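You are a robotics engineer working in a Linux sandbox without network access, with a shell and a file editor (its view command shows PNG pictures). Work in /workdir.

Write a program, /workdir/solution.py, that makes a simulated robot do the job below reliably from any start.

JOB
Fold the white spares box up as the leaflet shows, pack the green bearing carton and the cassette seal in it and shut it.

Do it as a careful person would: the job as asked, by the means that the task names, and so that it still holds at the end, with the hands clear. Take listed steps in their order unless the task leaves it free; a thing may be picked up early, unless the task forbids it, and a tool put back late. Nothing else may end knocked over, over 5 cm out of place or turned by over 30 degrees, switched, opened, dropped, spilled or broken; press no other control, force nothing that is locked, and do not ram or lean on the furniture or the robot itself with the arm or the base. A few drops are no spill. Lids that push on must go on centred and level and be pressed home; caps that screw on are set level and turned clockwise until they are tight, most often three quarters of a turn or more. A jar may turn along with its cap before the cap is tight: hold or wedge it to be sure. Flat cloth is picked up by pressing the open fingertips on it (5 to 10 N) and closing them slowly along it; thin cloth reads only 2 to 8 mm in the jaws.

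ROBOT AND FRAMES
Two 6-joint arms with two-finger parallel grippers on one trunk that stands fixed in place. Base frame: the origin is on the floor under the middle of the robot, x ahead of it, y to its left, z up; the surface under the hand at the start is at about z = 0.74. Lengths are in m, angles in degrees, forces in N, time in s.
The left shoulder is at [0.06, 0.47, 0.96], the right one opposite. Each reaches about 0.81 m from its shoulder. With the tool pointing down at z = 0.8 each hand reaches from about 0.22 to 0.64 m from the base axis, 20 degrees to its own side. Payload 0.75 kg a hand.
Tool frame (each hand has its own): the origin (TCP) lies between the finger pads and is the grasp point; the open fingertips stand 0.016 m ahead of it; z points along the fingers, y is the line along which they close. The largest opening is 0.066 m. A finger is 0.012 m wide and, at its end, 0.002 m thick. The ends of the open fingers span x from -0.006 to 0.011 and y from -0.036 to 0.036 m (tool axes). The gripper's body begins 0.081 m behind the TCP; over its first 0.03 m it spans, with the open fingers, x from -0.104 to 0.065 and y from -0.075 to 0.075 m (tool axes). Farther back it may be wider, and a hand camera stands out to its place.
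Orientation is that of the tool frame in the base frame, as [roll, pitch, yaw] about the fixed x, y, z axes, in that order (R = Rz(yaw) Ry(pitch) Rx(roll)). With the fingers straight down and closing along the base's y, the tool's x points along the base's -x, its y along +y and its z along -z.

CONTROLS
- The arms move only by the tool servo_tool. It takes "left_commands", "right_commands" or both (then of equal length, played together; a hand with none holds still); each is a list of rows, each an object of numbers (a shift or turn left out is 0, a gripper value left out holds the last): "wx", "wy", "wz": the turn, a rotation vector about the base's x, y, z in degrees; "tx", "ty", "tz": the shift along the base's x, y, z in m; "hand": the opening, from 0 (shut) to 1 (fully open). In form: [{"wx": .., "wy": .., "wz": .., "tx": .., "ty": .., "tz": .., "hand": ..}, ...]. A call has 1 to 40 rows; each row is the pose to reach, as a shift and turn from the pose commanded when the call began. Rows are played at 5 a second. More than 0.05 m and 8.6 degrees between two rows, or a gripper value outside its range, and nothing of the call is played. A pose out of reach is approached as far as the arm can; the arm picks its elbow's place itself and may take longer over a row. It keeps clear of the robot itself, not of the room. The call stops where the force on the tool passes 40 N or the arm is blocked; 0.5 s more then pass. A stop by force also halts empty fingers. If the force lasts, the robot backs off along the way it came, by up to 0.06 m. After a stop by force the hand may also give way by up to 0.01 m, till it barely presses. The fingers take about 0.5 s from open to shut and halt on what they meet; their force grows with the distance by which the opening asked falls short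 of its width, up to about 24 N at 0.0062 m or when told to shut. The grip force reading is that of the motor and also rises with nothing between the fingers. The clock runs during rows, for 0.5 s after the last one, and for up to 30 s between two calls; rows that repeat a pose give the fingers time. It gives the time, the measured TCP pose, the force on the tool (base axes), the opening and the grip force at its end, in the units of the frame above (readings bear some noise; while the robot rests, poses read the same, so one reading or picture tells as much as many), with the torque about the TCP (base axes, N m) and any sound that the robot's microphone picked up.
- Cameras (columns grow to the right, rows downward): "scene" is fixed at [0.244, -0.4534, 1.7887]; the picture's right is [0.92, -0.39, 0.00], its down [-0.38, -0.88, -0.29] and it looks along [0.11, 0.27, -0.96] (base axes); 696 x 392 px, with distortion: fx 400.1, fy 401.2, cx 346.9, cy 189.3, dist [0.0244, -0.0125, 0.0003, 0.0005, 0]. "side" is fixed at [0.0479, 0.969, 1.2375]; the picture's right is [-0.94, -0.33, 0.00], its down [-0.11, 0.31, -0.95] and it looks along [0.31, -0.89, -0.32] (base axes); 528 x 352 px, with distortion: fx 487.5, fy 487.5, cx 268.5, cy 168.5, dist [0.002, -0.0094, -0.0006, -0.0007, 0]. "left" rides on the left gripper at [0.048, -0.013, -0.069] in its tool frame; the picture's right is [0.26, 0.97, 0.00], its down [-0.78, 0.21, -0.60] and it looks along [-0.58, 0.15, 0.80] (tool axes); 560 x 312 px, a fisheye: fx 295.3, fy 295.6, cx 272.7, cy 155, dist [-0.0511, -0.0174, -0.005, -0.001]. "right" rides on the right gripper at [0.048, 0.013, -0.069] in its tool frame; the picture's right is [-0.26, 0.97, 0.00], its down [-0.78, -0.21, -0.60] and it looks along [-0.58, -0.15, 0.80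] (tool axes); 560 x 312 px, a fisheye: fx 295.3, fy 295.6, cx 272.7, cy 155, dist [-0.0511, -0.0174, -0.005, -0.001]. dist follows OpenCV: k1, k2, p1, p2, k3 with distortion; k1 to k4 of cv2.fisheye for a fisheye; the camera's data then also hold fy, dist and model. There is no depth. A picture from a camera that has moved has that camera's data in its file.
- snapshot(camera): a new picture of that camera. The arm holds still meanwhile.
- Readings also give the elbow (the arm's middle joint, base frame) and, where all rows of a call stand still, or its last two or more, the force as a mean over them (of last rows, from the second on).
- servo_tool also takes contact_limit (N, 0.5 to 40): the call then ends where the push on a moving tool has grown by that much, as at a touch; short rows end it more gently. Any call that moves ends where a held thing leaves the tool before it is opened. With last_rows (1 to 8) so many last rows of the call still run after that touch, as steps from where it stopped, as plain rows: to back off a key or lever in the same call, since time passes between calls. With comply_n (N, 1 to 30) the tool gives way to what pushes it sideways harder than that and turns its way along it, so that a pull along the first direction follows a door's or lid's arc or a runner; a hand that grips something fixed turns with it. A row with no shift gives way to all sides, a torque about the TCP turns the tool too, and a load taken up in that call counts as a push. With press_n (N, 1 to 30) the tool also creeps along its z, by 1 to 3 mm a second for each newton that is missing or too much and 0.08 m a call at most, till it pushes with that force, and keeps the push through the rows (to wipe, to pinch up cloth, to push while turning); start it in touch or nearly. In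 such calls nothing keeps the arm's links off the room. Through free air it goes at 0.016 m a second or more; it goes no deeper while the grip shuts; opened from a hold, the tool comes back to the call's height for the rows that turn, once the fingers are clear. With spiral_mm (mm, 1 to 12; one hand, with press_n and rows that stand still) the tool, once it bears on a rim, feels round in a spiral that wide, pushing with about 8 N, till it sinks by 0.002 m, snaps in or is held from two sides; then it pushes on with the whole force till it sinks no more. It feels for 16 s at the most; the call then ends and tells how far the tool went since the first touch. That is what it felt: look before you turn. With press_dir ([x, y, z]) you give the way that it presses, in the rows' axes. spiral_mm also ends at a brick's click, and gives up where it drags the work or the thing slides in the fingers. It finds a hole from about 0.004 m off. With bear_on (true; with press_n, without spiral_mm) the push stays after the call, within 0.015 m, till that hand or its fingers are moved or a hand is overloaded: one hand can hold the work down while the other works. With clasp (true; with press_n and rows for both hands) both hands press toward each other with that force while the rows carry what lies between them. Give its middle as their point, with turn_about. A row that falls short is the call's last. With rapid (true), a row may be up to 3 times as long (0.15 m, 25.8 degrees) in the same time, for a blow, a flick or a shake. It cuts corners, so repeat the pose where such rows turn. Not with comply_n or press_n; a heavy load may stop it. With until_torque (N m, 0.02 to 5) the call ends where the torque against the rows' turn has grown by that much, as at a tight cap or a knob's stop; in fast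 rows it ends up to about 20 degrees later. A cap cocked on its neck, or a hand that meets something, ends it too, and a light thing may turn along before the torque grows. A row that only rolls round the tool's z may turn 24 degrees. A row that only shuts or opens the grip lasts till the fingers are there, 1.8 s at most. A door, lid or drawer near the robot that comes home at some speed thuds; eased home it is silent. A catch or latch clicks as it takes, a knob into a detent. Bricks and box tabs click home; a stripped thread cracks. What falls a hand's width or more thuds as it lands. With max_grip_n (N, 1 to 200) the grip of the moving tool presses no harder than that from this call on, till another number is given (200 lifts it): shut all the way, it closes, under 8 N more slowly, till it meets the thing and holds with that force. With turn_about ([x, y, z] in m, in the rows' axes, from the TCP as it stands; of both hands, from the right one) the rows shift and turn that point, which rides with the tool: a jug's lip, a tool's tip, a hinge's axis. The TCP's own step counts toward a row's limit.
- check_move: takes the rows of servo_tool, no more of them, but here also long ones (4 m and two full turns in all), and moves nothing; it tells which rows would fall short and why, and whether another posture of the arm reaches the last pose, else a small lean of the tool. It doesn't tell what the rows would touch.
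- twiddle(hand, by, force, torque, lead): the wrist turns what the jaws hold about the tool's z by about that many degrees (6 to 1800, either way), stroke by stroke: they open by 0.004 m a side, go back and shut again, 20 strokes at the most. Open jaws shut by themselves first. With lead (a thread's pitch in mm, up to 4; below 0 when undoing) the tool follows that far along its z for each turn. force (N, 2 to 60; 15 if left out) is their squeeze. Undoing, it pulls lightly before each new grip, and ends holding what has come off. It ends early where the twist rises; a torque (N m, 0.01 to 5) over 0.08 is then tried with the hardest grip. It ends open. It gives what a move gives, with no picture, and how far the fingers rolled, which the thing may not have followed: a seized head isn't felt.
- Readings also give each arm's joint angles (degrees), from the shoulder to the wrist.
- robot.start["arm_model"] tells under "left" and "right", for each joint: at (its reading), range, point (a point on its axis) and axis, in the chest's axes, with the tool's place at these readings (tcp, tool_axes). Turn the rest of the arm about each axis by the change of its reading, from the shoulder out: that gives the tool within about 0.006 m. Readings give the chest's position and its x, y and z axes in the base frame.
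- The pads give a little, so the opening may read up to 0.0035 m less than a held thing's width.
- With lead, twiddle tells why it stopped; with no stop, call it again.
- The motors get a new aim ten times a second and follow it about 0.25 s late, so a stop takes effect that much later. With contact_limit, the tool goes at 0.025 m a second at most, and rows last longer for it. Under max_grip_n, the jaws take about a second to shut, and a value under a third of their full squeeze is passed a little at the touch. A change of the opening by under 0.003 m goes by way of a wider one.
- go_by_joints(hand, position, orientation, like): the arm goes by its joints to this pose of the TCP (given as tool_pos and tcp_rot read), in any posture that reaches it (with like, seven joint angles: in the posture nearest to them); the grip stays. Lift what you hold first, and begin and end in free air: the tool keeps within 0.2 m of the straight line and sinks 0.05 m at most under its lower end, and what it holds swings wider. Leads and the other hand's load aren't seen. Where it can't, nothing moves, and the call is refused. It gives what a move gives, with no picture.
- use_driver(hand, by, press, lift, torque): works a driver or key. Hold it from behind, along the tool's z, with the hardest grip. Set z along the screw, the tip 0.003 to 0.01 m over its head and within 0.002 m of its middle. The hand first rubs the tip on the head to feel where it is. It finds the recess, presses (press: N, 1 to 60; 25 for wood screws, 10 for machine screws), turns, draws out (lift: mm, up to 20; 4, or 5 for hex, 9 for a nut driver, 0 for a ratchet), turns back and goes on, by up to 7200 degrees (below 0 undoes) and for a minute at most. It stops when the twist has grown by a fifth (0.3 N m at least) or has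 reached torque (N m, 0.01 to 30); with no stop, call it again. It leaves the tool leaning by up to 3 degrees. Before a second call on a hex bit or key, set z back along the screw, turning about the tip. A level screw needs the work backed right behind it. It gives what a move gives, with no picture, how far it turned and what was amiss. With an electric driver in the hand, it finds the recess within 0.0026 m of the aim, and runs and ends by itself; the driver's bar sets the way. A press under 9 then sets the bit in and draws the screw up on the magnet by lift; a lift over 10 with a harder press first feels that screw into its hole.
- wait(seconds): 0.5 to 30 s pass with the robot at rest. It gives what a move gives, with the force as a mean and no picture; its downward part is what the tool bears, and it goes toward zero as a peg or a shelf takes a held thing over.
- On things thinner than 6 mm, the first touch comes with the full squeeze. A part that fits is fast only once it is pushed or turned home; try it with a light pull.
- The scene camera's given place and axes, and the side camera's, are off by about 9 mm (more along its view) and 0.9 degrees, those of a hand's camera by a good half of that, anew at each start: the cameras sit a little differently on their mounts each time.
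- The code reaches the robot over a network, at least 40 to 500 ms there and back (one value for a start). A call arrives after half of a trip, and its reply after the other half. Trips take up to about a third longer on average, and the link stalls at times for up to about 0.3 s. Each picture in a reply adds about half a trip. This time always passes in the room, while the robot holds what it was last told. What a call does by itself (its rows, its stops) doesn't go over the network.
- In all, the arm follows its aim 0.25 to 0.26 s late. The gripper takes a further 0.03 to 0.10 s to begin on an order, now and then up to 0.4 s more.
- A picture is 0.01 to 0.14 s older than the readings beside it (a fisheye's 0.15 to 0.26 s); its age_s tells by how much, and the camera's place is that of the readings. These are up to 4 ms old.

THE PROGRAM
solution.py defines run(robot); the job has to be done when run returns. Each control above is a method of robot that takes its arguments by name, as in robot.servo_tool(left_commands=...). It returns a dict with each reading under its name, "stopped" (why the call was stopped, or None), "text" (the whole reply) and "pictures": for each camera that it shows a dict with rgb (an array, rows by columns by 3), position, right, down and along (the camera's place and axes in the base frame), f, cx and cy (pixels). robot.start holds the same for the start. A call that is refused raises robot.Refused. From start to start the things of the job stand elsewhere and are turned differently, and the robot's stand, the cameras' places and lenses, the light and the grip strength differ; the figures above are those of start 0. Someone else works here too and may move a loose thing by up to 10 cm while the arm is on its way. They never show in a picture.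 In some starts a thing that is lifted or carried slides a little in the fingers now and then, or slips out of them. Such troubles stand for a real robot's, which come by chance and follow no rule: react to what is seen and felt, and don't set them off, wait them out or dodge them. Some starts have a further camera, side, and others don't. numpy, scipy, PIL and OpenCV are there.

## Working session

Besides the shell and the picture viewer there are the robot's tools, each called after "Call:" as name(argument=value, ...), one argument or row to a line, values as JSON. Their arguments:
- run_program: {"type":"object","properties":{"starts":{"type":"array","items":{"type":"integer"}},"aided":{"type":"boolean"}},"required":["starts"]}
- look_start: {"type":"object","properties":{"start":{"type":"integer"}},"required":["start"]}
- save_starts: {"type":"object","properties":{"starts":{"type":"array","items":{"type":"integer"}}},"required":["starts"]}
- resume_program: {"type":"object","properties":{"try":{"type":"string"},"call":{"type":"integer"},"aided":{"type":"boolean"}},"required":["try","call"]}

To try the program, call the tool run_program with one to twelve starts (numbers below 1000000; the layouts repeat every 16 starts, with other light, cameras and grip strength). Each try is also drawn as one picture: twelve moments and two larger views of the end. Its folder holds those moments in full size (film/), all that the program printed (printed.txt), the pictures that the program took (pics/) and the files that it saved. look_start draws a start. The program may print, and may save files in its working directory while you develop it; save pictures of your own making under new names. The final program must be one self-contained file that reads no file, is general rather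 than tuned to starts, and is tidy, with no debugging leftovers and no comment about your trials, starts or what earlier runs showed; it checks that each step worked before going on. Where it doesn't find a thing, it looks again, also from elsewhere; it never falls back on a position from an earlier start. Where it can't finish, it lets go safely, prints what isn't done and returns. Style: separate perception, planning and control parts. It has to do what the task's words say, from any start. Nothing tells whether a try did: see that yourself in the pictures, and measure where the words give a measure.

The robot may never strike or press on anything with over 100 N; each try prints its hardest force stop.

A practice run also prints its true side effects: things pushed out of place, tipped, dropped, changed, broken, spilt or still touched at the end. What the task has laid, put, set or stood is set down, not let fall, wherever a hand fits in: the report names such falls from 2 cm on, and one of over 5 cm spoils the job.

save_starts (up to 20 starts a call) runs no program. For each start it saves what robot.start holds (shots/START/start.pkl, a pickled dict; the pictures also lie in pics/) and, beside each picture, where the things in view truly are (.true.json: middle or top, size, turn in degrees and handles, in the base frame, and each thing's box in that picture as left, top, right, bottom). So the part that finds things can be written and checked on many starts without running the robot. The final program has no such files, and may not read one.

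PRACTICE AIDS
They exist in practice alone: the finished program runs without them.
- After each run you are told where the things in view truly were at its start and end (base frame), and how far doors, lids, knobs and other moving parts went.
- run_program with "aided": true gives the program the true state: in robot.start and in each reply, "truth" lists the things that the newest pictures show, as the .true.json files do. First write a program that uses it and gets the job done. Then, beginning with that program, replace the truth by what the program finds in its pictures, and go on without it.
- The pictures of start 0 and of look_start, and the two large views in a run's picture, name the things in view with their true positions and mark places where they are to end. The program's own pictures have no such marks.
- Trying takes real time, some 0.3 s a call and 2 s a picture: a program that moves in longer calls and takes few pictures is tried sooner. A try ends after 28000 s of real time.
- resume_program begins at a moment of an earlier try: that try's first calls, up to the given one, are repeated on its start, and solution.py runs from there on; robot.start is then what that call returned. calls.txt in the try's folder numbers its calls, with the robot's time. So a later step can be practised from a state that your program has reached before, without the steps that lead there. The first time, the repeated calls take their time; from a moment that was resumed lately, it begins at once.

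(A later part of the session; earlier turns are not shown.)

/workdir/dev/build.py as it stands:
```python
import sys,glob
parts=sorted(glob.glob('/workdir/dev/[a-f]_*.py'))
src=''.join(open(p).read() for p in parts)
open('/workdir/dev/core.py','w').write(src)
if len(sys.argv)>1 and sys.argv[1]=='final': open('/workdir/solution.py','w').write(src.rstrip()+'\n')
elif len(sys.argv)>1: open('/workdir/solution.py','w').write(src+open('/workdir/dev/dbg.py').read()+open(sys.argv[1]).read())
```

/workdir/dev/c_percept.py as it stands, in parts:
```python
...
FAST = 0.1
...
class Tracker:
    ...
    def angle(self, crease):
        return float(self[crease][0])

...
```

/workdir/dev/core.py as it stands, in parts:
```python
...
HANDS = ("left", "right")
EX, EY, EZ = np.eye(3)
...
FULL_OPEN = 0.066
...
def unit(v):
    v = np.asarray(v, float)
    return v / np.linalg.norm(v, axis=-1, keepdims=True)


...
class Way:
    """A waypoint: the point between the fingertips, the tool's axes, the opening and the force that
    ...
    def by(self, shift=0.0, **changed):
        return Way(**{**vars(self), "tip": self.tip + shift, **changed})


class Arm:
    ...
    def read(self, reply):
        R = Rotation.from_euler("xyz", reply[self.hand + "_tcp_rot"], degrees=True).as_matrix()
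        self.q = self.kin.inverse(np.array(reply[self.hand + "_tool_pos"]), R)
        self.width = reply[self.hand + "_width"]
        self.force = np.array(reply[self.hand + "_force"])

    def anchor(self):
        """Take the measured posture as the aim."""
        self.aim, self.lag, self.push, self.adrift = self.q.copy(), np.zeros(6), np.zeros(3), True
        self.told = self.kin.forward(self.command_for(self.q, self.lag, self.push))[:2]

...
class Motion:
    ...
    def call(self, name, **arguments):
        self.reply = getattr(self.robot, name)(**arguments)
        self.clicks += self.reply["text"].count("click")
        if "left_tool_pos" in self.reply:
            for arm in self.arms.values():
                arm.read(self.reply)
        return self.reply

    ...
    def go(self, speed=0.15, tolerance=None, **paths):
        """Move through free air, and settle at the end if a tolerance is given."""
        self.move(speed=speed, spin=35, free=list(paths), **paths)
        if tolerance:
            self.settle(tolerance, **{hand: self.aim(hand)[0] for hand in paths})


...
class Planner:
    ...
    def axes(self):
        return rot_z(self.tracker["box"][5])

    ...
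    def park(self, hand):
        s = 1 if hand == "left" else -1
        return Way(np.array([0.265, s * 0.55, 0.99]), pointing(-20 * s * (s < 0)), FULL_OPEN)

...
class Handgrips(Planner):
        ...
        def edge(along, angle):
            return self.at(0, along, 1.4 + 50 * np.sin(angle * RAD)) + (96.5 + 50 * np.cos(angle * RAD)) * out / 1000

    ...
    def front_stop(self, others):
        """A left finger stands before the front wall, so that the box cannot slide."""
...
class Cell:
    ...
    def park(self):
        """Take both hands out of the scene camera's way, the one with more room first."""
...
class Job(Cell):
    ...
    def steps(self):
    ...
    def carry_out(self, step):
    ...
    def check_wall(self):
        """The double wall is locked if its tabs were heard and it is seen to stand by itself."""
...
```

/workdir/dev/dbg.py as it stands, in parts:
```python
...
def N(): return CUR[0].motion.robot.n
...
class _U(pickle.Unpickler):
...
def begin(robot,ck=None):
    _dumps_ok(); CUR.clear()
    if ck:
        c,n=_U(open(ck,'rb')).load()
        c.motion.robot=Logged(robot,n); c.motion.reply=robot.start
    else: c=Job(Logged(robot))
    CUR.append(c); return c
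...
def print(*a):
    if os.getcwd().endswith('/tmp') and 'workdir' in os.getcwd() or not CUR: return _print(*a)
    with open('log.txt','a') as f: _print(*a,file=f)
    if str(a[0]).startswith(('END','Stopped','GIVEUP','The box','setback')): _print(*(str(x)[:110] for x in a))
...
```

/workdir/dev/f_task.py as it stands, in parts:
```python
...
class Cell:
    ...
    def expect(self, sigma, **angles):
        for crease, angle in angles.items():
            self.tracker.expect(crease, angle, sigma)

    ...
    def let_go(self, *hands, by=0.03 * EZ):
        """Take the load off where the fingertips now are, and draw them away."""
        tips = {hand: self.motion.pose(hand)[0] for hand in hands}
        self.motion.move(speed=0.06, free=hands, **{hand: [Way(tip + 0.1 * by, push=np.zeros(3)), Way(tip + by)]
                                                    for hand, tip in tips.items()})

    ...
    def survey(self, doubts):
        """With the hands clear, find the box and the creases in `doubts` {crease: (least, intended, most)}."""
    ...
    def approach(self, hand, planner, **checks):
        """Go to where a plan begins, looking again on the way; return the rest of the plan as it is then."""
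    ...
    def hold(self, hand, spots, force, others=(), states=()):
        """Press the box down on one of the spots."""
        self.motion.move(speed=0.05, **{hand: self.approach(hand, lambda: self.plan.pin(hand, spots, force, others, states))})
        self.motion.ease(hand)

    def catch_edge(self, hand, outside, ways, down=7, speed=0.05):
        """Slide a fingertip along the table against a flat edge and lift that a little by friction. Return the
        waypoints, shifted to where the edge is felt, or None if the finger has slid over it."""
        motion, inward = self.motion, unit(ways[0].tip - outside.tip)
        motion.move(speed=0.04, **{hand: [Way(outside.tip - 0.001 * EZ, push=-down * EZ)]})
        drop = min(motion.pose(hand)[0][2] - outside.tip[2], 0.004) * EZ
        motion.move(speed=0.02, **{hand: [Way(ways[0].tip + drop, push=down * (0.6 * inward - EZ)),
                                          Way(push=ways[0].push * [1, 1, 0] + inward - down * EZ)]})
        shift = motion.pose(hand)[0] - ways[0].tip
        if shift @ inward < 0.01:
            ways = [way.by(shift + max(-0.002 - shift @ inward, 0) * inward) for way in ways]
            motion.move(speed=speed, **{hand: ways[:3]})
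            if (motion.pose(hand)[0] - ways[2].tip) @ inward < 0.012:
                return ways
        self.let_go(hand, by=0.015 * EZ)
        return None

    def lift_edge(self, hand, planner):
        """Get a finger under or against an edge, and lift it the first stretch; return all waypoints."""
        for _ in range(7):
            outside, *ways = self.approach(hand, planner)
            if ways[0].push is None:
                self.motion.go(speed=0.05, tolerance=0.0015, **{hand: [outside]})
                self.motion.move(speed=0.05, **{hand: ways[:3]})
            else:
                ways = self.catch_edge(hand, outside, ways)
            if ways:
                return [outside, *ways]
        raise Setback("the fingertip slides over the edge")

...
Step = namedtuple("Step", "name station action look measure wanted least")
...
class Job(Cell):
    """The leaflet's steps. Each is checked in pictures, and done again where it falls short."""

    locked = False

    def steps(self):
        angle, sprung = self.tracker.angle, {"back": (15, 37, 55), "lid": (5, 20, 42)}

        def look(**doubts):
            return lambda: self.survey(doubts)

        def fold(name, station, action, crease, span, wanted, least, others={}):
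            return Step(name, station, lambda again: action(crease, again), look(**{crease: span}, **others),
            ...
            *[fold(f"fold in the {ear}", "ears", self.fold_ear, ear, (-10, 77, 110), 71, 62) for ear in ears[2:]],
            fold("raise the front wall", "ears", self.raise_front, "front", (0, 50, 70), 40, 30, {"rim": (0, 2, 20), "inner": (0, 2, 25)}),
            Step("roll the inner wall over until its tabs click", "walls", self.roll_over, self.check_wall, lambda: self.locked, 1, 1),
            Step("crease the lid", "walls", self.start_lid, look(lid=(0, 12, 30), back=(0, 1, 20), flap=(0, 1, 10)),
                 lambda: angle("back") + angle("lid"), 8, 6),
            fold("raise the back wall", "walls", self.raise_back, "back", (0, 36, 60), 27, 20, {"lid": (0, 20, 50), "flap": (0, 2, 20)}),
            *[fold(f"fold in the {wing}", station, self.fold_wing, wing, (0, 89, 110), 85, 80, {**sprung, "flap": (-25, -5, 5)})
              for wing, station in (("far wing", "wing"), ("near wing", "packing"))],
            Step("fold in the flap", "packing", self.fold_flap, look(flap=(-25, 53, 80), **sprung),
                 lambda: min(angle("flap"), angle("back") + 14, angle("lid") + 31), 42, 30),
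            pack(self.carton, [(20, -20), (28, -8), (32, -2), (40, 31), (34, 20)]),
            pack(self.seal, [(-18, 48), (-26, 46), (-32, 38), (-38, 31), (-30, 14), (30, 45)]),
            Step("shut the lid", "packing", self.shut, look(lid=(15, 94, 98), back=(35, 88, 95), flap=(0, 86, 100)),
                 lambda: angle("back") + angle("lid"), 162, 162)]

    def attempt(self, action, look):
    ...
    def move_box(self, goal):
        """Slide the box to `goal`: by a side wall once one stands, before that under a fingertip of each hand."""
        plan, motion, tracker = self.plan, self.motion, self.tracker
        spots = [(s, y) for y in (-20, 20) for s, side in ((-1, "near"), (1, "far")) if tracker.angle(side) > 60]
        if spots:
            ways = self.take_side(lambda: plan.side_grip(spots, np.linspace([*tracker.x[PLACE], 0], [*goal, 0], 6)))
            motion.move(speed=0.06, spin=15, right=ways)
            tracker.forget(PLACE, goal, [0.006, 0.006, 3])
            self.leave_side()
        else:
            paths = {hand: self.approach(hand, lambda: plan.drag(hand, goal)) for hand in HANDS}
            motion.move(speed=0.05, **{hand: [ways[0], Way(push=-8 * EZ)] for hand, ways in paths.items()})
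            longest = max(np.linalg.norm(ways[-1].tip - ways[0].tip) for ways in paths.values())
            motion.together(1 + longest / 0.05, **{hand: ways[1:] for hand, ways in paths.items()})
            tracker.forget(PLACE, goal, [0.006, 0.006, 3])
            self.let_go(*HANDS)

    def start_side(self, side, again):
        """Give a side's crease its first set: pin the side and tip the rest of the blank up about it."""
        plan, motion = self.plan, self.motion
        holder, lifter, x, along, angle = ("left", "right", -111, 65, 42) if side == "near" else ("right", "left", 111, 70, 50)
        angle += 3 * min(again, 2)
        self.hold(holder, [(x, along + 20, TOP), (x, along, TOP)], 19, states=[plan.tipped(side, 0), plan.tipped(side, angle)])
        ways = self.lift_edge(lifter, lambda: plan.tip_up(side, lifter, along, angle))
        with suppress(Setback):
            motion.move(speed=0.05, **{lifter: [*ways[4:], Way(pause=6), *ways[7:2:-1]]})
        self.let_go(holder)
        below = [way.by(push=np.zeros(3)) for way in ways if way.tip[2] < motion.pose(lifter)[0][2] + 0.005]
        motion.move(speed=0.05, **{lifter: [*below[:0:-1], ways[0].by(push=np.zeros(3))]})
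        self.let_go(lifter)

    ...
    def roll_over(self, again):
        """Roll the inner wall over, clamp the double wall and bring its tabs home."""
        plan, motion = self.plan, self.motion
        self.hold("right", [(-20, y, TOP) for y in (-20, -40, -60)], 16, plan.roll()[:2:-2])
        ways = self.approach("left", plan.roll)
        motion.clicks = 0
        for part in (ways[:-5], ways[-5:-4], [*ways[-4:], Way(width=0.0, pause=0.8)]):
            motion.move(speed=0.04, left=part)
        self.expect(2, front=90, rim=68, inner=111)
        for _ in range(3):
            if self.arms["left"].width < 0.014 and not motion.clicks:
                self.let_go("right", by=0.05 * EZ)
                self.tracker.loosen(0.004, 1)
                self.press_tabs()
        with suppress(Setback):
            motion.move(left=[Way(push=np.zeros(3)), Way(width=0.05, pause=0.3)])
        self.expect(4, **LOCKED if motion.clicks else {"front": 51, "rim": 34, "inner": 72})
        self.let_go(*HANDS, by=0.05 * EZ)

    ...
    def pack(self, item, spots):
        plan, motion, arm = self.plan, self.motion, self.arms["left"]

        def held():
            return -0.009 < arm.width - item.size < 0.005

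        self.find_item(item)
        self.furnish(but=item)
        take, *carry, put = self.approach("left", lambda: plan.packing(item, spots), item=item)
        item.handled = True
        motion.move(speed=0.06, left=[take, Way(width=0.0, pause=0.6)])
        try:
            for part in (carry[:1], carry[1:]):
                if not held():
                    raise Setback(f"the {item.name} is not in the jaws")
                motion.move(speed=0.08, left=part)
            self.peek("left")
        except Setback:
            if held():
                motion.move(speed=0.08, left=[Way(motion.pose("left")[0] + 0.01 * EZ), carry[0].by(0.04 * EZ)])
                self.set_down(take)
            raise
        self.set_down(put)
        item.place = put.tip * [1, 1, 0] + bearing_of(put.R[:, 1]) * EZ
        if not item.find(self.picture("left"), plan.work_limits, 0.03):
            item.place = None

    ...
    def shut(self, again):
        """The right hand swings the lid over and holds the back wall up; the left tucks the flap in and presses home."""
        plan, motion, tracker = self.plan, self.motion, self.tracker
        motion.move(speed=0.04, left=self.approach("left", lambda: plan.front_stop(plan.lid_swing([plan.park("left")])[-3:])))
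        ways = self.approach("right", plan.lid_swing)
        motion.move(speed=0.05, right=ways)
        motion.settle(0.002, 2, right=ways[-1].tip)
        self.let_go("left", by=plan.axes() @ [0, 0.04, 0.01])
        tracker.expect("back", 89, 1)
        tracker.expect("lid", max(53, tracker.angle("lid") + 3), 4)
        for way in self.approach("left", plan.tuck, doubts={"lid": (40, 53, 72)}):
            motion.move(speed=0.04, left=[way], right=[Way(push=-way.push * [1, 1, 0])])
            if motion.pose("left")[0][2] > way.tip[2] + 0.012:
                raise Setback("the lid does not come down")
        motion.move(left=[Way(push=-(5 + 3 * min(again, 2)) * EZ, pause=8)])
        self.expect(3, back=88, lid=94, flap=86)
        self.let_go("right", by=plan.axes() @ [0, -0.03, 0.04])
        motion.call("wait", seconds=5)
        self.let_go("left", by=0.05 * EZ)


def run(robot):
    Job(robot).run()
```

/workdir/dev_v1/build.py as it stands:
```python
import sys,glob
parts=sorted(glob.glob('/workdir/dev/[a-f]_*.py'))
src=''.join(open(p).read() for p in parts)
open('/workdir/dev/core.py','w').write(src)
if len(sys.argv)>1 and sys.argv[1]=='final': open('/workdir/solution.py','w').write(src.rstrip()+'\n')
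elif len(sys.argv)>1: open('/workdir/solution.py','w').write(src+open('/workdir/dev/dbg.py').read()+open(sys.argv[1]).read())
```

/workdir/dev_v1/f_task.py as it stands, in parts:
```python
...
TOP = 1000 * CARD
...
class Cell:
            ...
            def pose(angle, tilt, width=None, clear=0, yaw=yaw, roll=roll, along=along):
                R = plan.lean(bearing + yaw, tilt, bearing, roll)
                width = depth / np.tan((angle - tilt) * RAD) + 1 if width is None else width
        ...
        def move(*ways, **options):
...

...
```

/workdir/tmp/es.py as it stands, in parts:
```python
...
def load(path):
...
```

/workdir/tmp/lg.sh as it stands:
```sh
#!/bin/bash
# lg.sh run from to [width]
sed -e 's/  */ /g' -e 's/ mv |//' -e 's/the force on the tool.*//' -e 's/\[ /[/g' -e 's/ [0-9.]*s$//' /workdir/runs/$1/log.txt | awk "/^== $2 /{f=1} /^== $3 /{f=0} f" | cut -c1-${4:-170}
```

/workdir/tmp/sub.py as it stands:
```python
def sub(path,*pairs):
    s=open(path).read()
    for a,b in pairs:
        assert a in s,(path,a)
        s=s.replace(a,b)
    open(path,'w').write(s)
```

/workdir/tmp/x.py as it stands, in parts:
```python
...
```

```bash
cd /workdir/tmp; cat > p1.py <<'E'
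from sub import sub
sub('../dev/f_task.py',
('''    def catch_edge(self, hand, outside, ways, down=7, speed=0.05):
        """Slide a fingertip along the table against a flat edge and lift that a little by friction. Return the
        waypoints, shifted to where the edge is felt, or None if the finger has slid over it."""
        motion, inward = self.motion, unit(ways[0].tip - outside.tip)
''','''    def slip_under(self, hand, outside, *ways):
        """Feel for the table, and slide a fingertip just above it under a raised edge. Return the waypoints,
        shifted to where the table is felt."""
        self.motion.move(speed=0.04, **{hand: [Way(outside.tip - 0.003 * EZ, push=-4 * EZ)]})
        rise = (self.motion.pose(hand)[0][2] - outside.tip[2] + 0.003) * EZ
        ways = [outside.by(rise, push=np.zeros(3))] + [way.by(rise) for way in ways]
        self.motion.move(speed=0.05, **{hand: ways[:4]})
        return ways

    def catch_edge(self, hand, outside, *ways):
        """Slide a fingertip along the table against a flat edge and lift that a little by friction. Return the
        waypoints, shifted to where the edge is felt, or None if the finger has slid over it."""
        motion, inward, down = self.motion, unit(ways[0].tip - outside.tip), 7
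'''),
('''            motion.move(speed=speed, **{hand: ways[:3]})
            if (motion.pose(hand)[0] - ways[2].tip) @ inward < 0.012:
                return ways
''','''            motion.move(speed=0.05, **{hand: ways[:3]})
            if (motion.pose(hand)[0] - ways[2].tip) @ inward < 0.012:
                return [outside, *ways]
'''),
('''            outside, *ways = self.approach(hand, planner)
            if ways[0].push is None:
                self.motion.go(speed=0.05, tolerance=0.0015, **{hand: [outside]})
                self.motion.move(speed=0.05, **{hand: ways[:3]})
            else:
                ways = self.catch_edge(hand, outside, ways)
            if ways:
                return [outside, *ways]
''','''            ways = self.approach(hand, planner)
            ways = (self.slip_under if ways[1].push is None else self.catch_edge)(hand, *ways)
            if ways:
                return ways
'''),
('''    locked = False
''','''    locked = pressed_home = False
'''),
('''            Step("shut the lid", "packing", self.shut, look(lid=(15, 94, 98), back=(35, 88, 95), flap=(0, 86, 100)),
                 lambda: angle("back") + angle("lid"), 162, 162)]
''','''            Step("shut the lid", "packing", self.shut, self.check_lid,
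                 lambda: self.pressed_home * (angle("back") + angle("lid")), 162, 162)]
'''),
('look(flap=(-25, 53, 80), **sprung)','look(flap=(-25, 53, 60), **sprung)'),
('''        plan, motion, tracker = self.plan, self.motion, self.tracker
        motion.move(speed=0.04, left=self.approach("left", lambda: plan.front_stop(''','''        plan, motion, tracker, self.pressed_home = self.plan, self.motion, self.tracker, False
        tracker.expect("flap", min(tracker.angle("flap"), 54), FAST / 2)  # A finger must not get inside the flap.
        motion.move(speed=0.04, left=self.approach("left", lambda: plan.front_stop('''),
('''        self.expect(3, back=88, lid=94, flap=86)
        self.let_go("right", by=plan.axes() @ [0, -0.03, 0.04])
        motion.call("wait", seconds=5)
        self.let_go("left", by=0.05 * EZ)
''','''        self.expect(3, back=88, lid=94, flap=86)
        self.pressed_home = True
        self.let_go("right", by=plan.axes() @ [0, -0.03, 0.04])
        motion.call("wait", seconds=5)
        self.let_go("left", by=0.05 * EZ)

    def check_lid(self):
        if self.pressed_home:
            self.survey({"lid": (45, 94, 98), "back": (45, 88, 92), "flap": (0, 86, 100)})
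        else:
            self.expect(5, back=48, flap=50)
            self.survey({"lid": (10, 50, 62), "back": (35, 48, 60), "flap": (0, 50, 60)})
'''),
('''            motion.move(speed=0.04, left=part)
        self.expect(2, front=90, rim=68, inner=111)
''','''            motion.move(speed=0.04, left=part)
        for _ in range(3):  # Tabs that have jammed on the floor come free as the jaws take a new, lighter grip.
            if 0.014 <= arm.width < 0.022 and motion.pose("left")[0][2] < ways[-1].tip[2] + 0.005:
                motion.move(left=[Way(width=arm.width + 0.012, push=2 * EZ, pause=0.3), Way(width=0.0, pause=0.8)])
        self.expect(2, front=90, rim=68, inner=111)
'''),
('''        plan, motion = self.plan, self.motion
        self.hold("right", [(-20, y, TOP)''','''        plan, motion, arm = self.plan, self.motion, self.arms["left"]
        self.hold("right", [(-20, y, TOP)'''),
('if self.arms["left"].width < 0.014 and not motion.clicks','if arm.width < 0.014 and not motion.clicks'),
)
E
python p1.py; cd ..; echo "run=auto(ck='062_start62',verb=1,steps=1,tries=2)" > tmp/x.py; python dev/build.py tmp/x.py; sed -n 147,168p dev/c_percept.py; sed -n 200,258p dev/c_percept.py
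```

```text
class Tracker:
    """An iterated Kalman filter on picture edges. Lengths in m, angles in degrees."""

    def __init__(self, arms):
        self.arms, self.casts = arms, {}
        blocks = [("box", [1, 1, 3e-4, 0.05, 0.05, 90]), ("scene", [0.008] * 2 + [0.012] + [0.7] * 3),
                  ("scene jitter", [3e-4] * 3 + [0.01] * 3)] + [(name, [0.3]) for name in CREASES]
        for hand in HANDS:
            blocks += [(hand + " joints", [0.8, 0.8, 0.8, 2.5, 2.5, 2.5]), (hand + " tool", [0.002] * 3),
                       (hand + " mount", [0.005] * 3 + [0.4] * 3), (hand + " local", [0.0012] * 3 + [0.2] * 3)]
        ends = np.cumsum([len(sigma) for _, sigma in blocks])
        self.at = {name: np.arange(end - len(sigma), end) for (name, sigma), end in zip(blocks, ends)}
        self.sigma = np.concatenate([sigma for _, sigma in blocks])
        self.reset()

    def reset(self):
        self.x, self.P = np.zeros(len(self.sigma)), np.diag(self.sigma ** 2)
        self.x[2] = TABLE_Z + CARD / 2
        self.seen_from = {hand: (np.zeros(3), np.eye(3)) for hand in HANDS}
        self.table_edge = 0.0

    def __getitem__(self, name):
        return panel_frames({**{name: self.angle(name) for name in CREASES}, **changed}, *self.box_frame())

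    # ---- arms and cameras

    def kinship(self, hand, tcp, R):
        """How much of the error found in the hand's last picture holds at this pose."""
        tcp0, R0 = self.seen_from[hand]
        return np.exp(-np.linalg.norm(tcp - tcp0) / 0.25 - np.linalg.norm(R - R0) / 2.5)

    def tool_pose(self, hand, q):
        tcp, R, _, _ = self.arms[hand].kin.forward(q + self[hand + " joints"])
        local = self[hand + " local"] * self.kinship(hand, *self.arms[hand].kin.forward(q)[:2])
        return tcp + R @ self[hand + " tool"] + local[:3], from_rotvec(local[3:]) @ R

    def tip_pose(self, hand, q):
        tcp, R = self.tool_pose(hand, q)
        return tcp + R[:, 2] * TIP_AHEAD, R

    def joints_for(self, hand, tip, R):
        kin, local = self.arms[hand].kin, np.zeros(6)
        for _ in range(2):
            plain = from_rotvec(-local[3:]) @ R
            tcp = tip - R[:, 2] * TIP_AHEAD - local[:3] - plain @ self[hand + " tool"]
            q = kin.inverse(tcp, plain) - self[hand + " joints"]
            local = self[hand + " local"] * self.kinship(hand, *kin.forward(q)[:2])
        return q

    def take_in(self, name, picture):
        """Make a camera of a new picture, and renew the part of its error that is not lasting."""
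        camera = Camera(picture)
        camera.name, camera.given = name, (camera.place, camera.axes)
        if name == "scene":
            index, keep = self.at["scene jitter"], 0.0
        else:
            place, axes = camera_mount(name)
            R = camera.axes @ axes.T
            tcp = camera.place - R @ place
            camera.q, camera.width = self.arms[name].kin.inverse(tcp, R), self.arms[name].width
            index, keep = self.at[name + " local"], 0.97 * self.kinship(name, tcp, R)
            self.seen_from[name] = (tcp, R)
        self.x[index] *= keep
        self.P[index, :] *= keep
        self.P[:, index] *= keep
        self.P[index, index] += (1 - keep ** 2) * self.sigma[index] ** 2
        self.place(camera)
        self.look_at(camera, self.hidden(camera))
        return camera

    def look_at(self, camera, hidden):
        """Work out a picture's brightness and tints, free of its camera's colour cast; NaN where it is hidden."""
        rgb = camera.rgb + 4.0
        tints = np.log(gaussian_filter(rgb, (1.2, 1.2, 0) if camera.fisheye else (0.8, 0.8, 0)))
        tints -= tints[..., 1:2]
        camera.tints = np.where(hidden[..., None], np.nan, tints - self.casts.setdefault(camera.name, np.median(tints[~hidden], 0)))
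        camera.warm = camera.tints[..., 0] - camera.tints[..., 2]
        camera.plain = gaussian_filter(np.log(rgb.mean(2)), 0.7)
        camera.light = np.where(hidden, np.nan, camera.plain)

    def place(self, camera):
```

Call:
resume_program(
  try="062_start62",
  call=118,
  aided=true,
)

```text
start 62: the program ran to its end; ended at 406 s after 27 calls; force stops 0; side effects: none; picture: runs/064_start62/film.png
truly, at the start (base frame, m): white spares box middle [0.461, -0.232, 0.741], turned -169.0 degrees; green bearing carton middle [0.437, 0.081, 0.754], turned 61.0 degrees; white spares box inside top [0.461, -0.234, 0.743], turned -169.0 degrees; cassette seal middle [0.356, 0.131, 0.752], turned -122.0 degrees; white spares box right side middle [0.341, -0.255, 0.741], turned to 0.0 degrees (shut 90.0, open 0.0); blue order tray middle [0.396, 0.106, 0.746], turned 58.0 degrees; white spares box inner wall middle [0.426, -0.052, 0.741], turned to 0.0 degrees (shut 90.0, open 0.0); white spares box right back ear middle [0.365, -0.379, 0.741], turned to 0.0 degrees (shut 90.0, open 0.0); white spares box wall top middle [0.432, -0.08, 0.741], turned to -0.0 degrees (shut 90.0, open 0.0); white spares box right front ear middle [0.317, -0.13, 0.741], turned to -0.0 degrees (shut 90.0, open 0.0); white spares box front wall middle [0.437, -0.108, 0.741], turned to -0.0 degrees (shut 90.0, open 0.0); white spares box back wall middle [0.485, -0.357, 0.741], turned to -0.0 degrees (shut 90.0, open 0.0); white spares box right lid wing middle [0.398, -0.5, 0.741], turned to 0.0 degrees (shut 90.0, open 0.0); white spares box left front ear middle [0.556, -0.084, 0.741], turned to -0.0 degrees (shut 90.0, open 0.0); white spares box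 left side middle [0.58, -0.209, 0.741], turned to 0.0 degrees (shut 90.0, open 0.0); white spares box lid middle [0.507, -0.476, 0.741], turned to 0.0 degrees (shut 90.0, open 0.0)
truly, at the end (base frame, m): white spares box middle [0.425, -0.249, 0.741], turned 160.0 degrees; green bearing carton middle [0.437, 0.081, 0.754], turned 61.0 degrees; white spares box inside top [0.425, -0.251, 0.743], turned 160.0 degrees; cassette seal middle [0.356, 0.131, 0.752], turned -122.0 degrees; white spares box lid flap middle [0.303, -0.594, 0.742], turned to -0.2 degrees (shut 90.0, open 0.0); teal t-shirt middle [0.423, 0.452, 0.794], its own corners (two of the hem, then the upper outer ends) [[0.483, 0.459, 0.746], [0.472, 0.485, 0.745], [0.504, 0.453, 0.758], [0.461, 0.548, 0.783]], the middle of its top edge [0.403, 0.502, 0.848], 10% lying open; white spares box lid middle [0.342, -0.483, 0.742], turned to 0.0 degrees (shut 90.0, open 0.0); white spares box right lid wing middle [0.236, -0.449, 0.742], turned to 1.4 degrees (shut 90.0, open 0.0); white spares box left lid wing middle [0.446, -0.524, 0.742], turned to 1.4 degrees (shut 90.0, open 0.0); white spares box right back ear middle [0.271, -0.329, 0.753], turned to 0.2 degrees (shut 90.0, open 0.0); white spares box back wall middle [0.383, -0.369, 0.742], turned to 0.0 degrees (shut 90.0, open 0.0); white spares box left back ear middle [0.496, -0.409, 0.749], turned to 0.2 degrees (shut 90.0, open 0.0); grey laundry tote middle [0.53, 0.44, 0.782], turned 180.0 degrees; white spares box right side middle [0.313, -0.21, 0.753], turned to 27.0 degrees (shut 90.0, open 0.0); red t-shirt middle [0.64, 0.431, 0.796], its own corners (two of the hem, then the upper outer ends) [[0.701, 0.368, 0.745], [0.694,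 0.415, 0.746], [0.643, 0.55, 0.745], [0.736, 0.431, 0.745]], the middle of its top edge [0.634, 0.498, 0.817], 12% lying open
truly, parts that move: white spares box right side turns from 90 (shut) to 0 (open) degrees: 0 at the start, 0 to 32.4 on the way, 27 at the end; white spares box inner wall turns from 90 (shut) to 0 (open) degrees: 0 at the start, 0 to 0 on the way, -0 at the end; white spares box right back ear turns from 90 (shut) to 0 (open) degrees: 0 at the start, 0 to 0.2 on the way, 0.2 at the end; white spares box wall top turns from 90 (shut) to 0 (open) degrees: -0 at the start, -0.1 to -0 on the way, -0.1 at the end; white spares box right front ear turns from 90 (shut) to 0 (open) degrees: -0 at the start, -0 to 0.9 on the way, 0.8 at the end; white spares box front wall turns from 90 (shut) to 0 (open) degrees: -0 at the start, -0 to 2.8 on the way, 0.8 at the end; white spares box back wall turns from 90 (shut) to 0 (open) degrees: -0 at the start, -0 to 7.3 on the way, 0 at the end; white spares box right lid wing turns from 90 (shut) to 0 (open) degrees: 0 at the start, 0 to 1.4 on the way, 1.4 at the end
END call 145 t 406.0 {'front': 0, 'rim': 0, 'inner': 0, 'back': 0, 'lid': 0, 'flap': 0, 'far': 15, 'ffe': 0, 'fbe': 0, 'fw': 0, 'ne
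```

```bash
cd /workdir; cat > tmp/x.py <<'E'
def run(robot):
    c=begin(robot,'/workdir/runs/062_start54/ck_9.pkl'); c.motion.robot.n=304; CAP[0]=3
    tr=_U(open('/workdir/runs/062_start54/es_304.pkl','rb')).load()[0]
    c.tracker.__dict__.update({k:v for k,v in vars(tr).items() if k!='arms'})
    for a in c.arms.values():
        a.read(robot.start if 'left_tool_pos' in robot.start else c.motion.call('wait',seconds=0.5)); a.aim_width=FULL_OPEN; a.anchor()
    c.motion.go(**{h:[c.plan.park(h)] for h in HANDS})
    c.check_wall()
    try: c.carry_out(c.steps()[9])
    except GiveUp as e: print('GIVEUP',e)
    print('END',N())
E
python dev/build.py tmp/x.py; sed -n 302,306p runs/062_start54/calls.txt
```

```text
302 879.5 s servo_tool
303 884.9 s servo_tool
304 885.1 s snapshot
305 891.4 s servo_tool
306 891.5 s snapshot
```

Call:
resume_program(
  try="062_start54",
  call=304,
  aided=true,
)

```text
start 54: the program ran to its end; ended at 963 s after 37 calls; force stops 0; side effects: none; picture: runs/065_start54/film.png
truly, at the start (base frame, m): white spares box middle [0.446, -0.064, 0.741], turned 169.0 degrees; green bearing carton middle [0.445, 0.346, 0.754], turned 87.0 degrees; white spares box inside top [0.446, -0.066, 0.743], turned 169.0 degrees; cassette seal middle [0.35, 0.356, 0.752], turned -96.0 degrees; white spares box right side middle [0.326, -0.042, 0.741], turned to 0.0 degrees (shut 90.0, open 0.0); white spares box right front ear middle [0.35, 0.083, 0.741], turned to -0.0 degrees (shut 90.0, open 0.0); white spares box right back ear middle [0.303, -0.166, 0.741], turned to 0.0 degrees (shut 90.0, open 0.0); white spares box front wall middle [0.469, 0.06, 0.741], turned to -0.0 degrees (shut 90.0, open 0.0);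 white spares box wall top middle [0.474, 0.088, 0.741], turned to -0.0 degrees (shut 90.0, open 0.0); white spares box back wall middle [0.423, -0.189, 0.741], turned to -0.0 degrees (shut 90.0, open 0.0); white spares box inner wall middle [0.479, 0.115, 0.741], turned to 0.0 degrees (shut 90.0, open 0.0); white spares box left side middle [0.566, -0.087, 0.741], turned to 0.0 degrees (shut 90.0, open 0.0); white spares box left front ear middle [0.589, 0.039, 0.741], turned to -0.0 degrees (shut 90.0, open 0.0); blue order tray middle [0.397, 0.351, 0.746], turned 84.0 degrees; white spares box left back ear middle [0.542, -0.211, 0.741], turned to 0.0 degrees (shut 90.0, open 0.0); white spares box right lid wing middle [0.29, -0.291, 0.741], turned to 0.0 degrees (shut 90.0, open 0.0)
truly, at the end (base frame, m): white spares box middle [0.372, -0.141, 0.742], turned -177.0 degrees; green bearing carton middle [0.445, 0.346, 0.754], turned 87.0 degrees; white spares box inside top [0.372, -0.143, 0.743], turned -177.0 degrees; cassette seal middle [0.35, 0.356, 0.752], turned -96.0 degrees; teal t-shirt middle [0.423, 0.652, 0.794], its own corners (two of the hem, then the upper outer ends) [[0.483, 0.659, 0.746], [0.472, 0.685, 0.745], [0.504, 0.653, 0.758], [0.461, 0.748, 0.783]], the middle of its top edge [0.403, 0.702, 0.848], 10% lying open; white spares box lid flap middle [0.391, -0.506, 0.742], turned to 0.0 degrees (shut 90.0, open 0.0); white spares box right lid wing middle [0.274, -0.399, 0.742], turned to 1.0 degrees (shut 90.0, open 0.0); white spares box lid middle [0.385, -0.389, 0.741], turned to 0.0 degrees (shut 90.0, open 0.0); blue order tray middle [0.397, 0.351, 0.746], turned 84.0 degrees; grey laundry tote middle [0.53, 0.64, 0.782],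 turned 180.0 degrees; white spares box left lid wing middle [0.497, -0.387, 0.742], turned to 1.0 degrees (shut 90.0, open 0.0); white spares box right back ear middle [0.309, -0.245, 0.767], turned to 85.6 degrees (shut 90.0, open 0.0); white spares box back wall middle [0.379, -0.268, 0.742], turned to -0.0 degrees (shut 90.0, open 0.0); orange cloth middle [0.611, -0.598, 0.758], its own corners [[0.595, -0.616, 0.741], [0.55, -0.539, 0.741], [0.63, -0.508, 0.741], [0.65, -0.673, 0.741]], 26% lying open; red t-shirt middle [0.64, 0.631, 0.796], its own corners (two of the hem, then the upper outer ends) [[0.701, 0.568, 0.745], [0.694, 0.615, 0.746], [0.643, 0.75, 0.745], [0.736, 0.631, 0.745]], the middle of its top edge [0.634, 0.698, 0.817], 12% lying open; white spares box left back ear middle [0.446, -0.238, 0.767], turned to 85.7 degrees (shut 90.0, open 0.0)
truly, parts that move: white spares box right side turns from 90 (shut) to 0 (open) degrees: 0 at the start, -0.1 to 145 on the way, 89.5 at the end; white spares box right front ear turns from 90 (shut) to 0 (open) degrees: -0 at the start, -20.4 to 127.5 on the way, 89.6 at the end; white spares box right back ear turns from 90 (shut) to 0 (open) degrees: 0 at the start, -20.8 to 140.9 on the way, 85.6 at the end; white spares box front wall turns from 90 (shut) to 0 (open) degrees: -0 at the start, -1.8 to 91 on the way, 89.4 at the end; white spares box wall top turns from 90 (shut) to 0 (open) degrees: -0 at the start, -0.1 to 96.3 on the way, 92 at the end; white spares box back wall turns from 90 (shut) to 0 (open) degrees: -0 at the start, -1.1 to 9.9 on the way, -0 at the end; white spares box inner wall turns from 90 (shut) to 0 (open) degrees: 0 at the start, 0 to 109.3 on the way, 87.2 at the end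; white spares box left side turns from 90 (shut) to 0 (open) degrees: 0 at the start, 0 to 143.5 on the way, 89.5 at the end
END 341
```

```bash
cd /workdir/tmp; ./lg.sh 065_start54 9 10 190 | grep -v "^setback"
```

```text
== 9 roll the inner wall over until its tabs click: call 307 t=888.00
 310 est s0.84/269 r0.53/86 box [377.7 -134. 4.7] err [6.7 7. 0.7] rim=42~4.0T54 inner=71~4.1T33
 312 r [-18 -38 5] e[0. -1.8 0.2] F[-4 0 24] w0 far=85 fbe=86 ffe=84 front=50 inner=33 near=86 nbe=86 nfe=84 rim=54 [371 -140 741 4 0]
 316 est s0.81/291 l0.53/62 box [378.2 -133.3 4.7] err [7.2 7.7 0.7] rim=42~2.4T54 inner=49~2.4T33
 319 l [-16 84 49] e[-1.4 -1.6 0.7] F[6 -9 -3] w50 ffe=88 front=81 nfe=88 rim=57 [371 -141 741 4 0]
 320 l [-17 88 23] e[-2.5 0.6 -3.6] F[3 -8 8] w53 far=90 inner=64 near=90 rim=63 [371 -141 741 4 0]
 321 l [-21 92 14] e[-6.4 -6.9 0.1] F[-6 14 8] w16 front=89 inner=89 rim=79 [371 -140 741 4 0]
 322 l [-20 95 14] e[-5.2 -3.3 -0. ] F[-3 2 4] w8 inner=109 rim=71 [372 -141 741 4 0]
 326 est s0.80/181 r0.74/27 box [378.7 -134.2 3.8] err [6.7 7.8 0.8] ffe=83~3.3T90
 332 r [83 96 55] e[-1.5 -0.6 -1.7] F[-4 -3 15] w0 [372 -142 743 3 1]
 333 r [83 96 55] e[-1.6 -0.7 -1.4] F[-9 -5 20] w0 [372 -142 743 3 1]
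 334 r [83 96 55] e[-1.6 -1. -1.5] F[2 7 28] w0 [372 -142 743 3 1]
 335 r [83 96 55] e[-1.6 -1.1 -1.6] F[5 8 32] w0 inner=107 rim=73 [372 -142 743 3 1]
 ! 336 ['heard: click, click']
 336 l [-20 95 13] e[-3. -4. -0.3] F[0 -1 0] w8 inner=100 rim=80 [372 -141 742 3 0]
 337 l [-19 97 12] e[-2.6 -2.1 -1.4] F[-4 9 1] w50 ffe=90 front=90 inner=88 nfe=90 rim=91 [372 -142 742 3 0]
 341 est s0.69/362 box [378.9 -133.9 3.5] err [6.9 7.1 0.5] front=90~0.8(0.95)
END 341
```

```bash
cd /workdir/tmp; for s in 49 51 ; do ./lg.sh 062_start$s 15 16 170; done;  ./lg.sh 062_start61 14 16 170; ./lg.sh 062_start51 13 14 190; ./lg.sh 062_start54 14 15 190
```

```text
== 15 pack the bearing carton: call 464 t=1420.00
 468 est s0.89/226 r0.61/59 box [342.6 -119.1 19.9] err [1.6 -2.1 -0.1]
 474 r [95 -22 17] e[-2.3 -1.6 -3.4] F[3 2 0] w2 back=39 [341 -117 744 20 1]
 475 r [92 -36 16] e[-2.3 -0.4 -3.8] F[10 10 0] w2 [343 -132 744 20 1]
 476 r [96 -21 19] e[-1.2 -0.6 -1.5] F[6 5 -5] w30 [343 -132 741 20 0]
 480 est s0.93/361 box [343.9 -134.7 20.5] err [0.9 -2.7 0.5]
 482 bearing carton by left: True q0.70 [0.3887 0.2673 42. ] true ([0.385, 0.269, 0.754], -137.0)
 packing left room 4 tilt 40 to 22 br 22 tip [188. 363. 10.] [21. -25. 9.] joints:4(b0) inner:8(b25) (0.2s)
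 485 est s0.93/361 l0.00/0 box [343.8 -134.8 20.5] err [0.8 -2.8 0.5]
 485 bearing carton by left: True q0.68 [0.3899 0.2678 43. ] true ([0.385, 0.269, 0.754], -137.0)
 packing left room 4 tilt 40 to 23 br 23 tip [189. 363. 10.] [21. -25. 9.] joints:4(b0) inner:8(b25) (0.2s)
 487 l [189 361 10] e[-0.7 -1.8 0.3] F[-5 6 5] w55 [343 -132 741 20 0]
 488 l [188 364 38] e[-1.4 0.5 -1.3] F[4 -4 -7] w55 [343 -132 741 20 0]
 489 l [19 -25 71] e[-2. 0.7 -3.5] F[-6 13 0] w55 [343 -132 741 20 0]
 491 est s0.93/295 l0.70/76 box [344. -134.1 20.4] err [1. -2.1 0.4]
 492 l [19 -27 8] e[-2.5 -1.1 -0.8] F[-3 5 8] w66 lid=19 [344 -132 741 20 0]
 494 bearing carton by left: True q0.46 [0.3802 -0.1683 7. ] true ([0.367, -0.145, 0.753], 125.0)
 497 est s0.94/360 box [344.8 -134.6 20.4] err [0.8 -2.6 0.4]
 497 bearing carton by scene: True q0.81 [0.3699 -0.1475 36. ] true ([0.367, -0.145, 0.753], 125.0)
== 15 pack the bearing carton: call 822 t=2213.80
 826 est s0.87/153 r0.92/105 box [342.8 -118.8 18.4] err [-4.2 2.2 0.4]
 829 r [94 -20 17] e[-3. -0.2 -2.8] F[8 8 1] w2 back=38 [344 -121 744 18 1]
 830 r [92 -34 17] e[-2.6 -0.6 -3.3] F[10 10 0] w2 [346 -137 744 20 1]
 831 r [96 -21 19] e[-1.7 -0.8 -0.6] F[7 7 -5] w30 [347 -138 741 20 0]
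 835 est s0.86/269 box [341.6 -136.5 21. ] err [-5.4 1.5 1. ]
 837 bearing carton by left: True q0.70 [0.3912 0.1267 -12. ] true ([0.393, 0.124, 0.754], -103.0)
 packing left room 4 tilt 40 to -33 br -33 tip [145. 225. 10.] [21. -25. 9.] joints:4(b0) inner:8(b25) (0.2s)
 840 est s0.84/269 l0.10/21 box [341.6 -136.5 20.9] err [-5.4 1.5 0.9]
 840 bearing carton by left: True q0.63 [0.3866 0.1271 -11. ] true ([0.393, 0.124, 0.754], -103.0)
 packing left room 4 tilt 40 to -32 br -32 tip [141. 227. 10.] [21. -25. 9.] joints:4(b0) inner:8(b25) (0.2s)
 842 l [140 225 10] e[-0.8 -2.1 0.7] F[-4 5 4] w55 [347 -138 741 20 0]
 843 l [140 229 36] e[-1.1 2. -3.6] F[3 -6 -7] w55 [347 -138 741 20 0]
 844 l [23 -25 72] e[1.3 0.8 -2.5] F[-5 12 2] w55 [347 -138 741 20 0]
 846 est s0.84/204 l0.75/85 box [341.3 -135.5 21. ] err [-5.7 2.5 1. ]
 847 l [23 -27 9] e[1.9 -0.1 0.4] F[-4 8 6] w66 [346 -139 741 20 0]
 849 bearing carton by left: True q0.47 [0.3768 -0.1705 4. ] true ([0.373, -0.153, 0.753], -145.0)
 852 est s0.83/271 box [340.8 -137.6 21. ] err [-5.2 1.4 1. ]
 852 bearing carton by scene: True q0.79 [0.3742 -0.1497 -57. ] true ([0.373, -0.153, 0.753], -145.0)
== 14 fold in the flap: call 478 t=1383.40
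 pin left room 5 tilt 22 to -106 br -21 tip [-6. 27. 4.] other:5(b26) joints:5(b0) (0.4s)
 481 est s0.94/262 l0.85/48 box [382.9 -110.4 19.7] err [-3.1 -0.4 0.7]
 487 l [-5 25 5] e[1.2 -1.5 1.2] F[3 -4 19] w0 [387 -111 741 19 0]
 491 est s0.92/266 r0.98/108 box [381.8 -107.6 19.6] err [-3.2 -0.6 0.6]
 495 r [-28 -168 240] e[1.6 -1.6 0.5] F[5 8 0] w36 back=51 flap=54 [385 -105 741 20 0]
 500 est s0.91/337 box [381.4 -103.4 19.9] err [-2.6 -0.4 -0.1] back=39~2.3(0.94)T39 lid=21~2.7(0.95)T18 flap=41~1.0(0.94)T54
 503 est s0.94/279 l0.89/44 box [380.9 -103.3 20. ] err [-3.1 -0.3 -0. ]
 507 l [-6 27 5] e[-0.2 0.7 1.2] F[2 -6 23] w0 back=39 [385 -103 741 20 0]
 511 est s0.90/138 r0.88/101 box [380.6 -102. 19.8] err [-3.4 -0. -0.2] flap=41~0.9T54
 515 r [-30 -167 240] e[0. -1. 0.1] F[4 6 -1] w36 back=48 lid=22 [385 -100 741 20 0]
 520 est s0.91/336 box [381. -98.7 20.4] err [-3. -0.7 0.4] back=40~2.3(0.94)T39 lid=21~2.7(0.95)T18 flap=40~1.0(0.94)T55
== 15 pack the bearing carton: call 521 t=1530.50
 525 est s0.92/284 r0.56/82 box [381.3 -98.6 20.4] err [-2.7 -0.6 0.4]
 527 r [-98 -22 18] e[-0.8 -2. -1.6] F[-2 -1 2] w2 back=38 lid=18 [383 -98 743 20 1]
 528 r [-100 -36 18] e[-1.3 -0. -1.7] F[4 5 -6] w2 [387 -112 743 20 1]
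 529 r [-98 -21 20] e[-0.9 -1.4 -0.3] F[3 5 -5] w30 [387 -113 741 20 0]
 533 est s0.92/337 box [384.2 -113.3 20.1] err [-2.8 -0.3 0.1] flap=43~1.0T55
 535 bearing carton by left: True q0.70 [0.453 0.095 -37. ] true ([0.456, 0.095, 0.754], -37.0)
 packing left room 4 tilt 40 to -147 br -147 tip [131. 169. 10.] [21. -25. 9.] joints:4(b0) inner:8(b25) (0.2s)
 538 est s0.92/337 l0.68/105 box [384.3 -113.3 20.1] err [-2.7 -0.3 0.1] flap=43~0.8T55
 538 bearing carton by left: True q0.64 [0.4525 0.0944 -36. ] true ([0.456, 0.095, 0.754], -37.0)
 packing left room 4 tilt 40 to -146 br -146 tip [131. 169. 10.] [21. -25. 9.] joints:4(b0) inner:8(b25) (0.2s)
 540 l [133 164 17] e[2.6 -5. 7.5] F[-8 6 11] w55 [387 -113 741 20 0]
 541 l [130 170 68] e[-0.3 1.1 -2.7] F[4 -2 -6] w55 [387 -113 741 20 0]
 542 l [19 -27 74] e[-2.8 -1.4 -0.8] F[-6 13 1] w55 [387 -113 741 20 0]
 544 est s0.91/282 l0.75/75 box [384. -113.2 20.1] err [-3. -0.2 0.1]
 545 l [20 -28 8] e[-2. -2. -1.] F[-4 9 7] w66 [389 -116 741 20 0]
 547 bearing carton by left: True q0.38 [0.4203 -0.1488 10. ] true ([0.412, -0.13, 0.753], 34.0)
 550 est s0.92/337 box [386. -115.9 20. ] err [-3. 0.1 0. ] flap=44~0.9T55
 550 bearing carton by scene: True q0.76 [0.4124 -0.1293 33. ] true ([0.412, -0.13, 0.753], 34.0)
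== 13 fold in the near wing: call 738 t=1925.60
 741 est s0.72/143 r0.44/89 box [360. -120.2 -2.4] err [-3. 1.8 0.6]
 744 r [99 -20 20] e[2. 0.2 0.4] F[6 4 0] w2 [365 -122 744 -3 1]
 745 r [88 0 20] e[4.6 -3.1 0.3] F[-8 -6 5] w2 [351 -137 744 18 1]
 746 r [97 -20 17] e[-0.2 -0.2 -2.7] F[-3 -4 1] w30 [352 -138 741 18 0]
 749 est s0.71/308 box [346.6 -136. 19.6] err [-5.4 2. 1.6]
 752 est s0.70/227 l0.88/88 box [347.3 -135.1 19.1] err [-4.7 2.9 1.1]
 756 l [-13 27 5] e[-0.5 1. 0.8] F[5 -10 20] w0 [352 -138 741 18 0]
 760 est s0.71/239 r0.86/100 box [346.9 -135. 19.3] err [-4.1 2. 1.3]
 764 r [-92 -194 186] e[0.3 -0. 0.9] F[6 2 0] w36 back=35 flap=-4 nw=87 [352 -135 741 18 0]
 769 est s0.80/308 box [346.4 -131. 19.5] err [-4.6 1. 1.5] back=42~2.2(0.78)T34 lid=9~2.7(0.77)T18 flap=-0~2.0(0.67)T-4 nw=84~1.8(0.91)T87
 772 est s0.84/289 r0.72/193 box [346.2 -130.9 19.3] err [-4.8 1.1 1.3] back=42~1.8(0.90)T34 lid=11~2.1(0.91)T18 flap=-12~2.2(0.94)T-4 nw=84~1.0(0.96)T87
 777 est s0.85/241 l0.81/69 box [346.4 -130.2 19.1] err [-4.6 1.8 1.1] back=42~1.7T34 lid=11~2.0T18
 781 l [-14 27 4] e[-1.2 1. 0.1] F[4 -7 19] w0 [351 -133 741 18 0]
 785 est s0.74/164 r0.72/165 box [345.5 -129.5 19. ] err [-4.5 0.5 1. ] back=41~1.6T34 flap=-12~2.0T-4
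 790 r [-94 -153 197] e[-2.3 0.1 -2. ] F[5 5 0] w36 back=33 nw=92 [349 -130 741 18 0]
 795 est s0.85/304 box [342.7 -126.3 18.4] err [-5.3 1.7 0.4] back=39~2.3(0.90)T33 lid=11~2.7(0.90)T18 flap=-5~2.6(0.92)T1 nw=89~1.7(0.95)T92
 797 est s0.80/299 r0.86/80 box [342.6 -126.5 18.5] err [-5.4 1.5 0.5] back=36~1.8(0.81)T33 lid=15~2.2(0.79)T18 flap=-4~2.2(0.55)T1 nw=94~1.4(0.93)T92
 799 est s0.83/280 r0.86/169 box [342.5 -126.5 18.4] err [-5.5 1.5 0.4] back=39~1.9(0.87)T33 lid=13~2.2(0.86)T18 flap=-19~2.4(0.90)T1 nw=89~0.9(0.89)T92
== 14 fold in the flap: call 608 t=1737.80
 pin left room 3 tilt 30 to -135 br -179 tip [-14. 28. 5.] joints:3(b0) rim:4(b4) (0.5s)
 611 est s0.73/286 l0.73/45 box [346.7 -131. 20. ] err [4.7 5. 1. ] back=42~1.6T35 lid=10~1.9T17
 614 l [-12 27 4] e[2.2 -0.6 -1.6] F[4 -13 22] w0 [342 -136 741 19 0]
 618 est s0.74/291 r0.48/126 box [346.5 -129.1 20. ] err [4.5 4.9 1. ] back=42~1.4T35 lid=10~1.7T17 flap=-14~1.7T-3
 623 r [-31 -210 223] e[-0.9 -0.3 -0.4] F[5 5 1] w36 flap=53 lid=26 [341 -131 741 18 0]
 628 est s0.86/289 box [345.1 -124.4 18.8] err [4.1 4.6 0.8] back=56~2.4(0.86)T39 lid=5~3.0(0.84)T26 flap=55~1.6(0.97)T53
 630 est s0.87/287 r0.88/233 box [345.2 -124.4 18.7] err [4.2 4.6 0.7] back=56~2.3(0.90)T39 lid=5~2.9(0.89)T26 flap=55~1.1(0.98)T53
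 pin left room 4 tilt 30 to -134 br -178 tip [-14. 28. 5.] rim:4(b4) inner:4(b4) (0.7s)
 634 est s0.90/213 l0.72/40 box [345. -124.2 18.8] err [4. 4.8 0.8] back=56~2.3T39 lid=5~2.9T26 nw=92~1.5T87
 pin left room 3 tilt 30 to -134 br -178 tip [-14. 28. 5.] rim:3(b4) inner:3(b4) (0.6s)
 638 l [-13 29 4] e[1.1 1.3 -1. ] F[0 -7 20] w0 back=39 [341 -129 741 18 0]
 642 est s0.88/106 r0.50/92 box [345.4 -123.3 18.8] err [3.4 3.7 0.8] back=55~2.3T39 nw=93~1.6T87
 647 r [-28 -211 224] e[2. -1. 0.7] F[5 5 0] w36 lid=30 [342 -124 741 17 0]
 652 est s0.87/274 box [345.7 -116.5 18.1] err [4.7 4.5 1.1] back=40~2.4(0.86)T35 lid=22~2.9(0.86)T29 flap=51~1.5(0.97)T54 nw=93~2.0T87
 654 est s0.87/275 r0.93/197 box [345.7 -116.4 18. ] err [4.7 4.6 1. ] back=42~2.3(0.90)T35 lid=21~2.7(0.91)T29 flap=52~1.1(0.97)T54 nw=92~1.6T87
```

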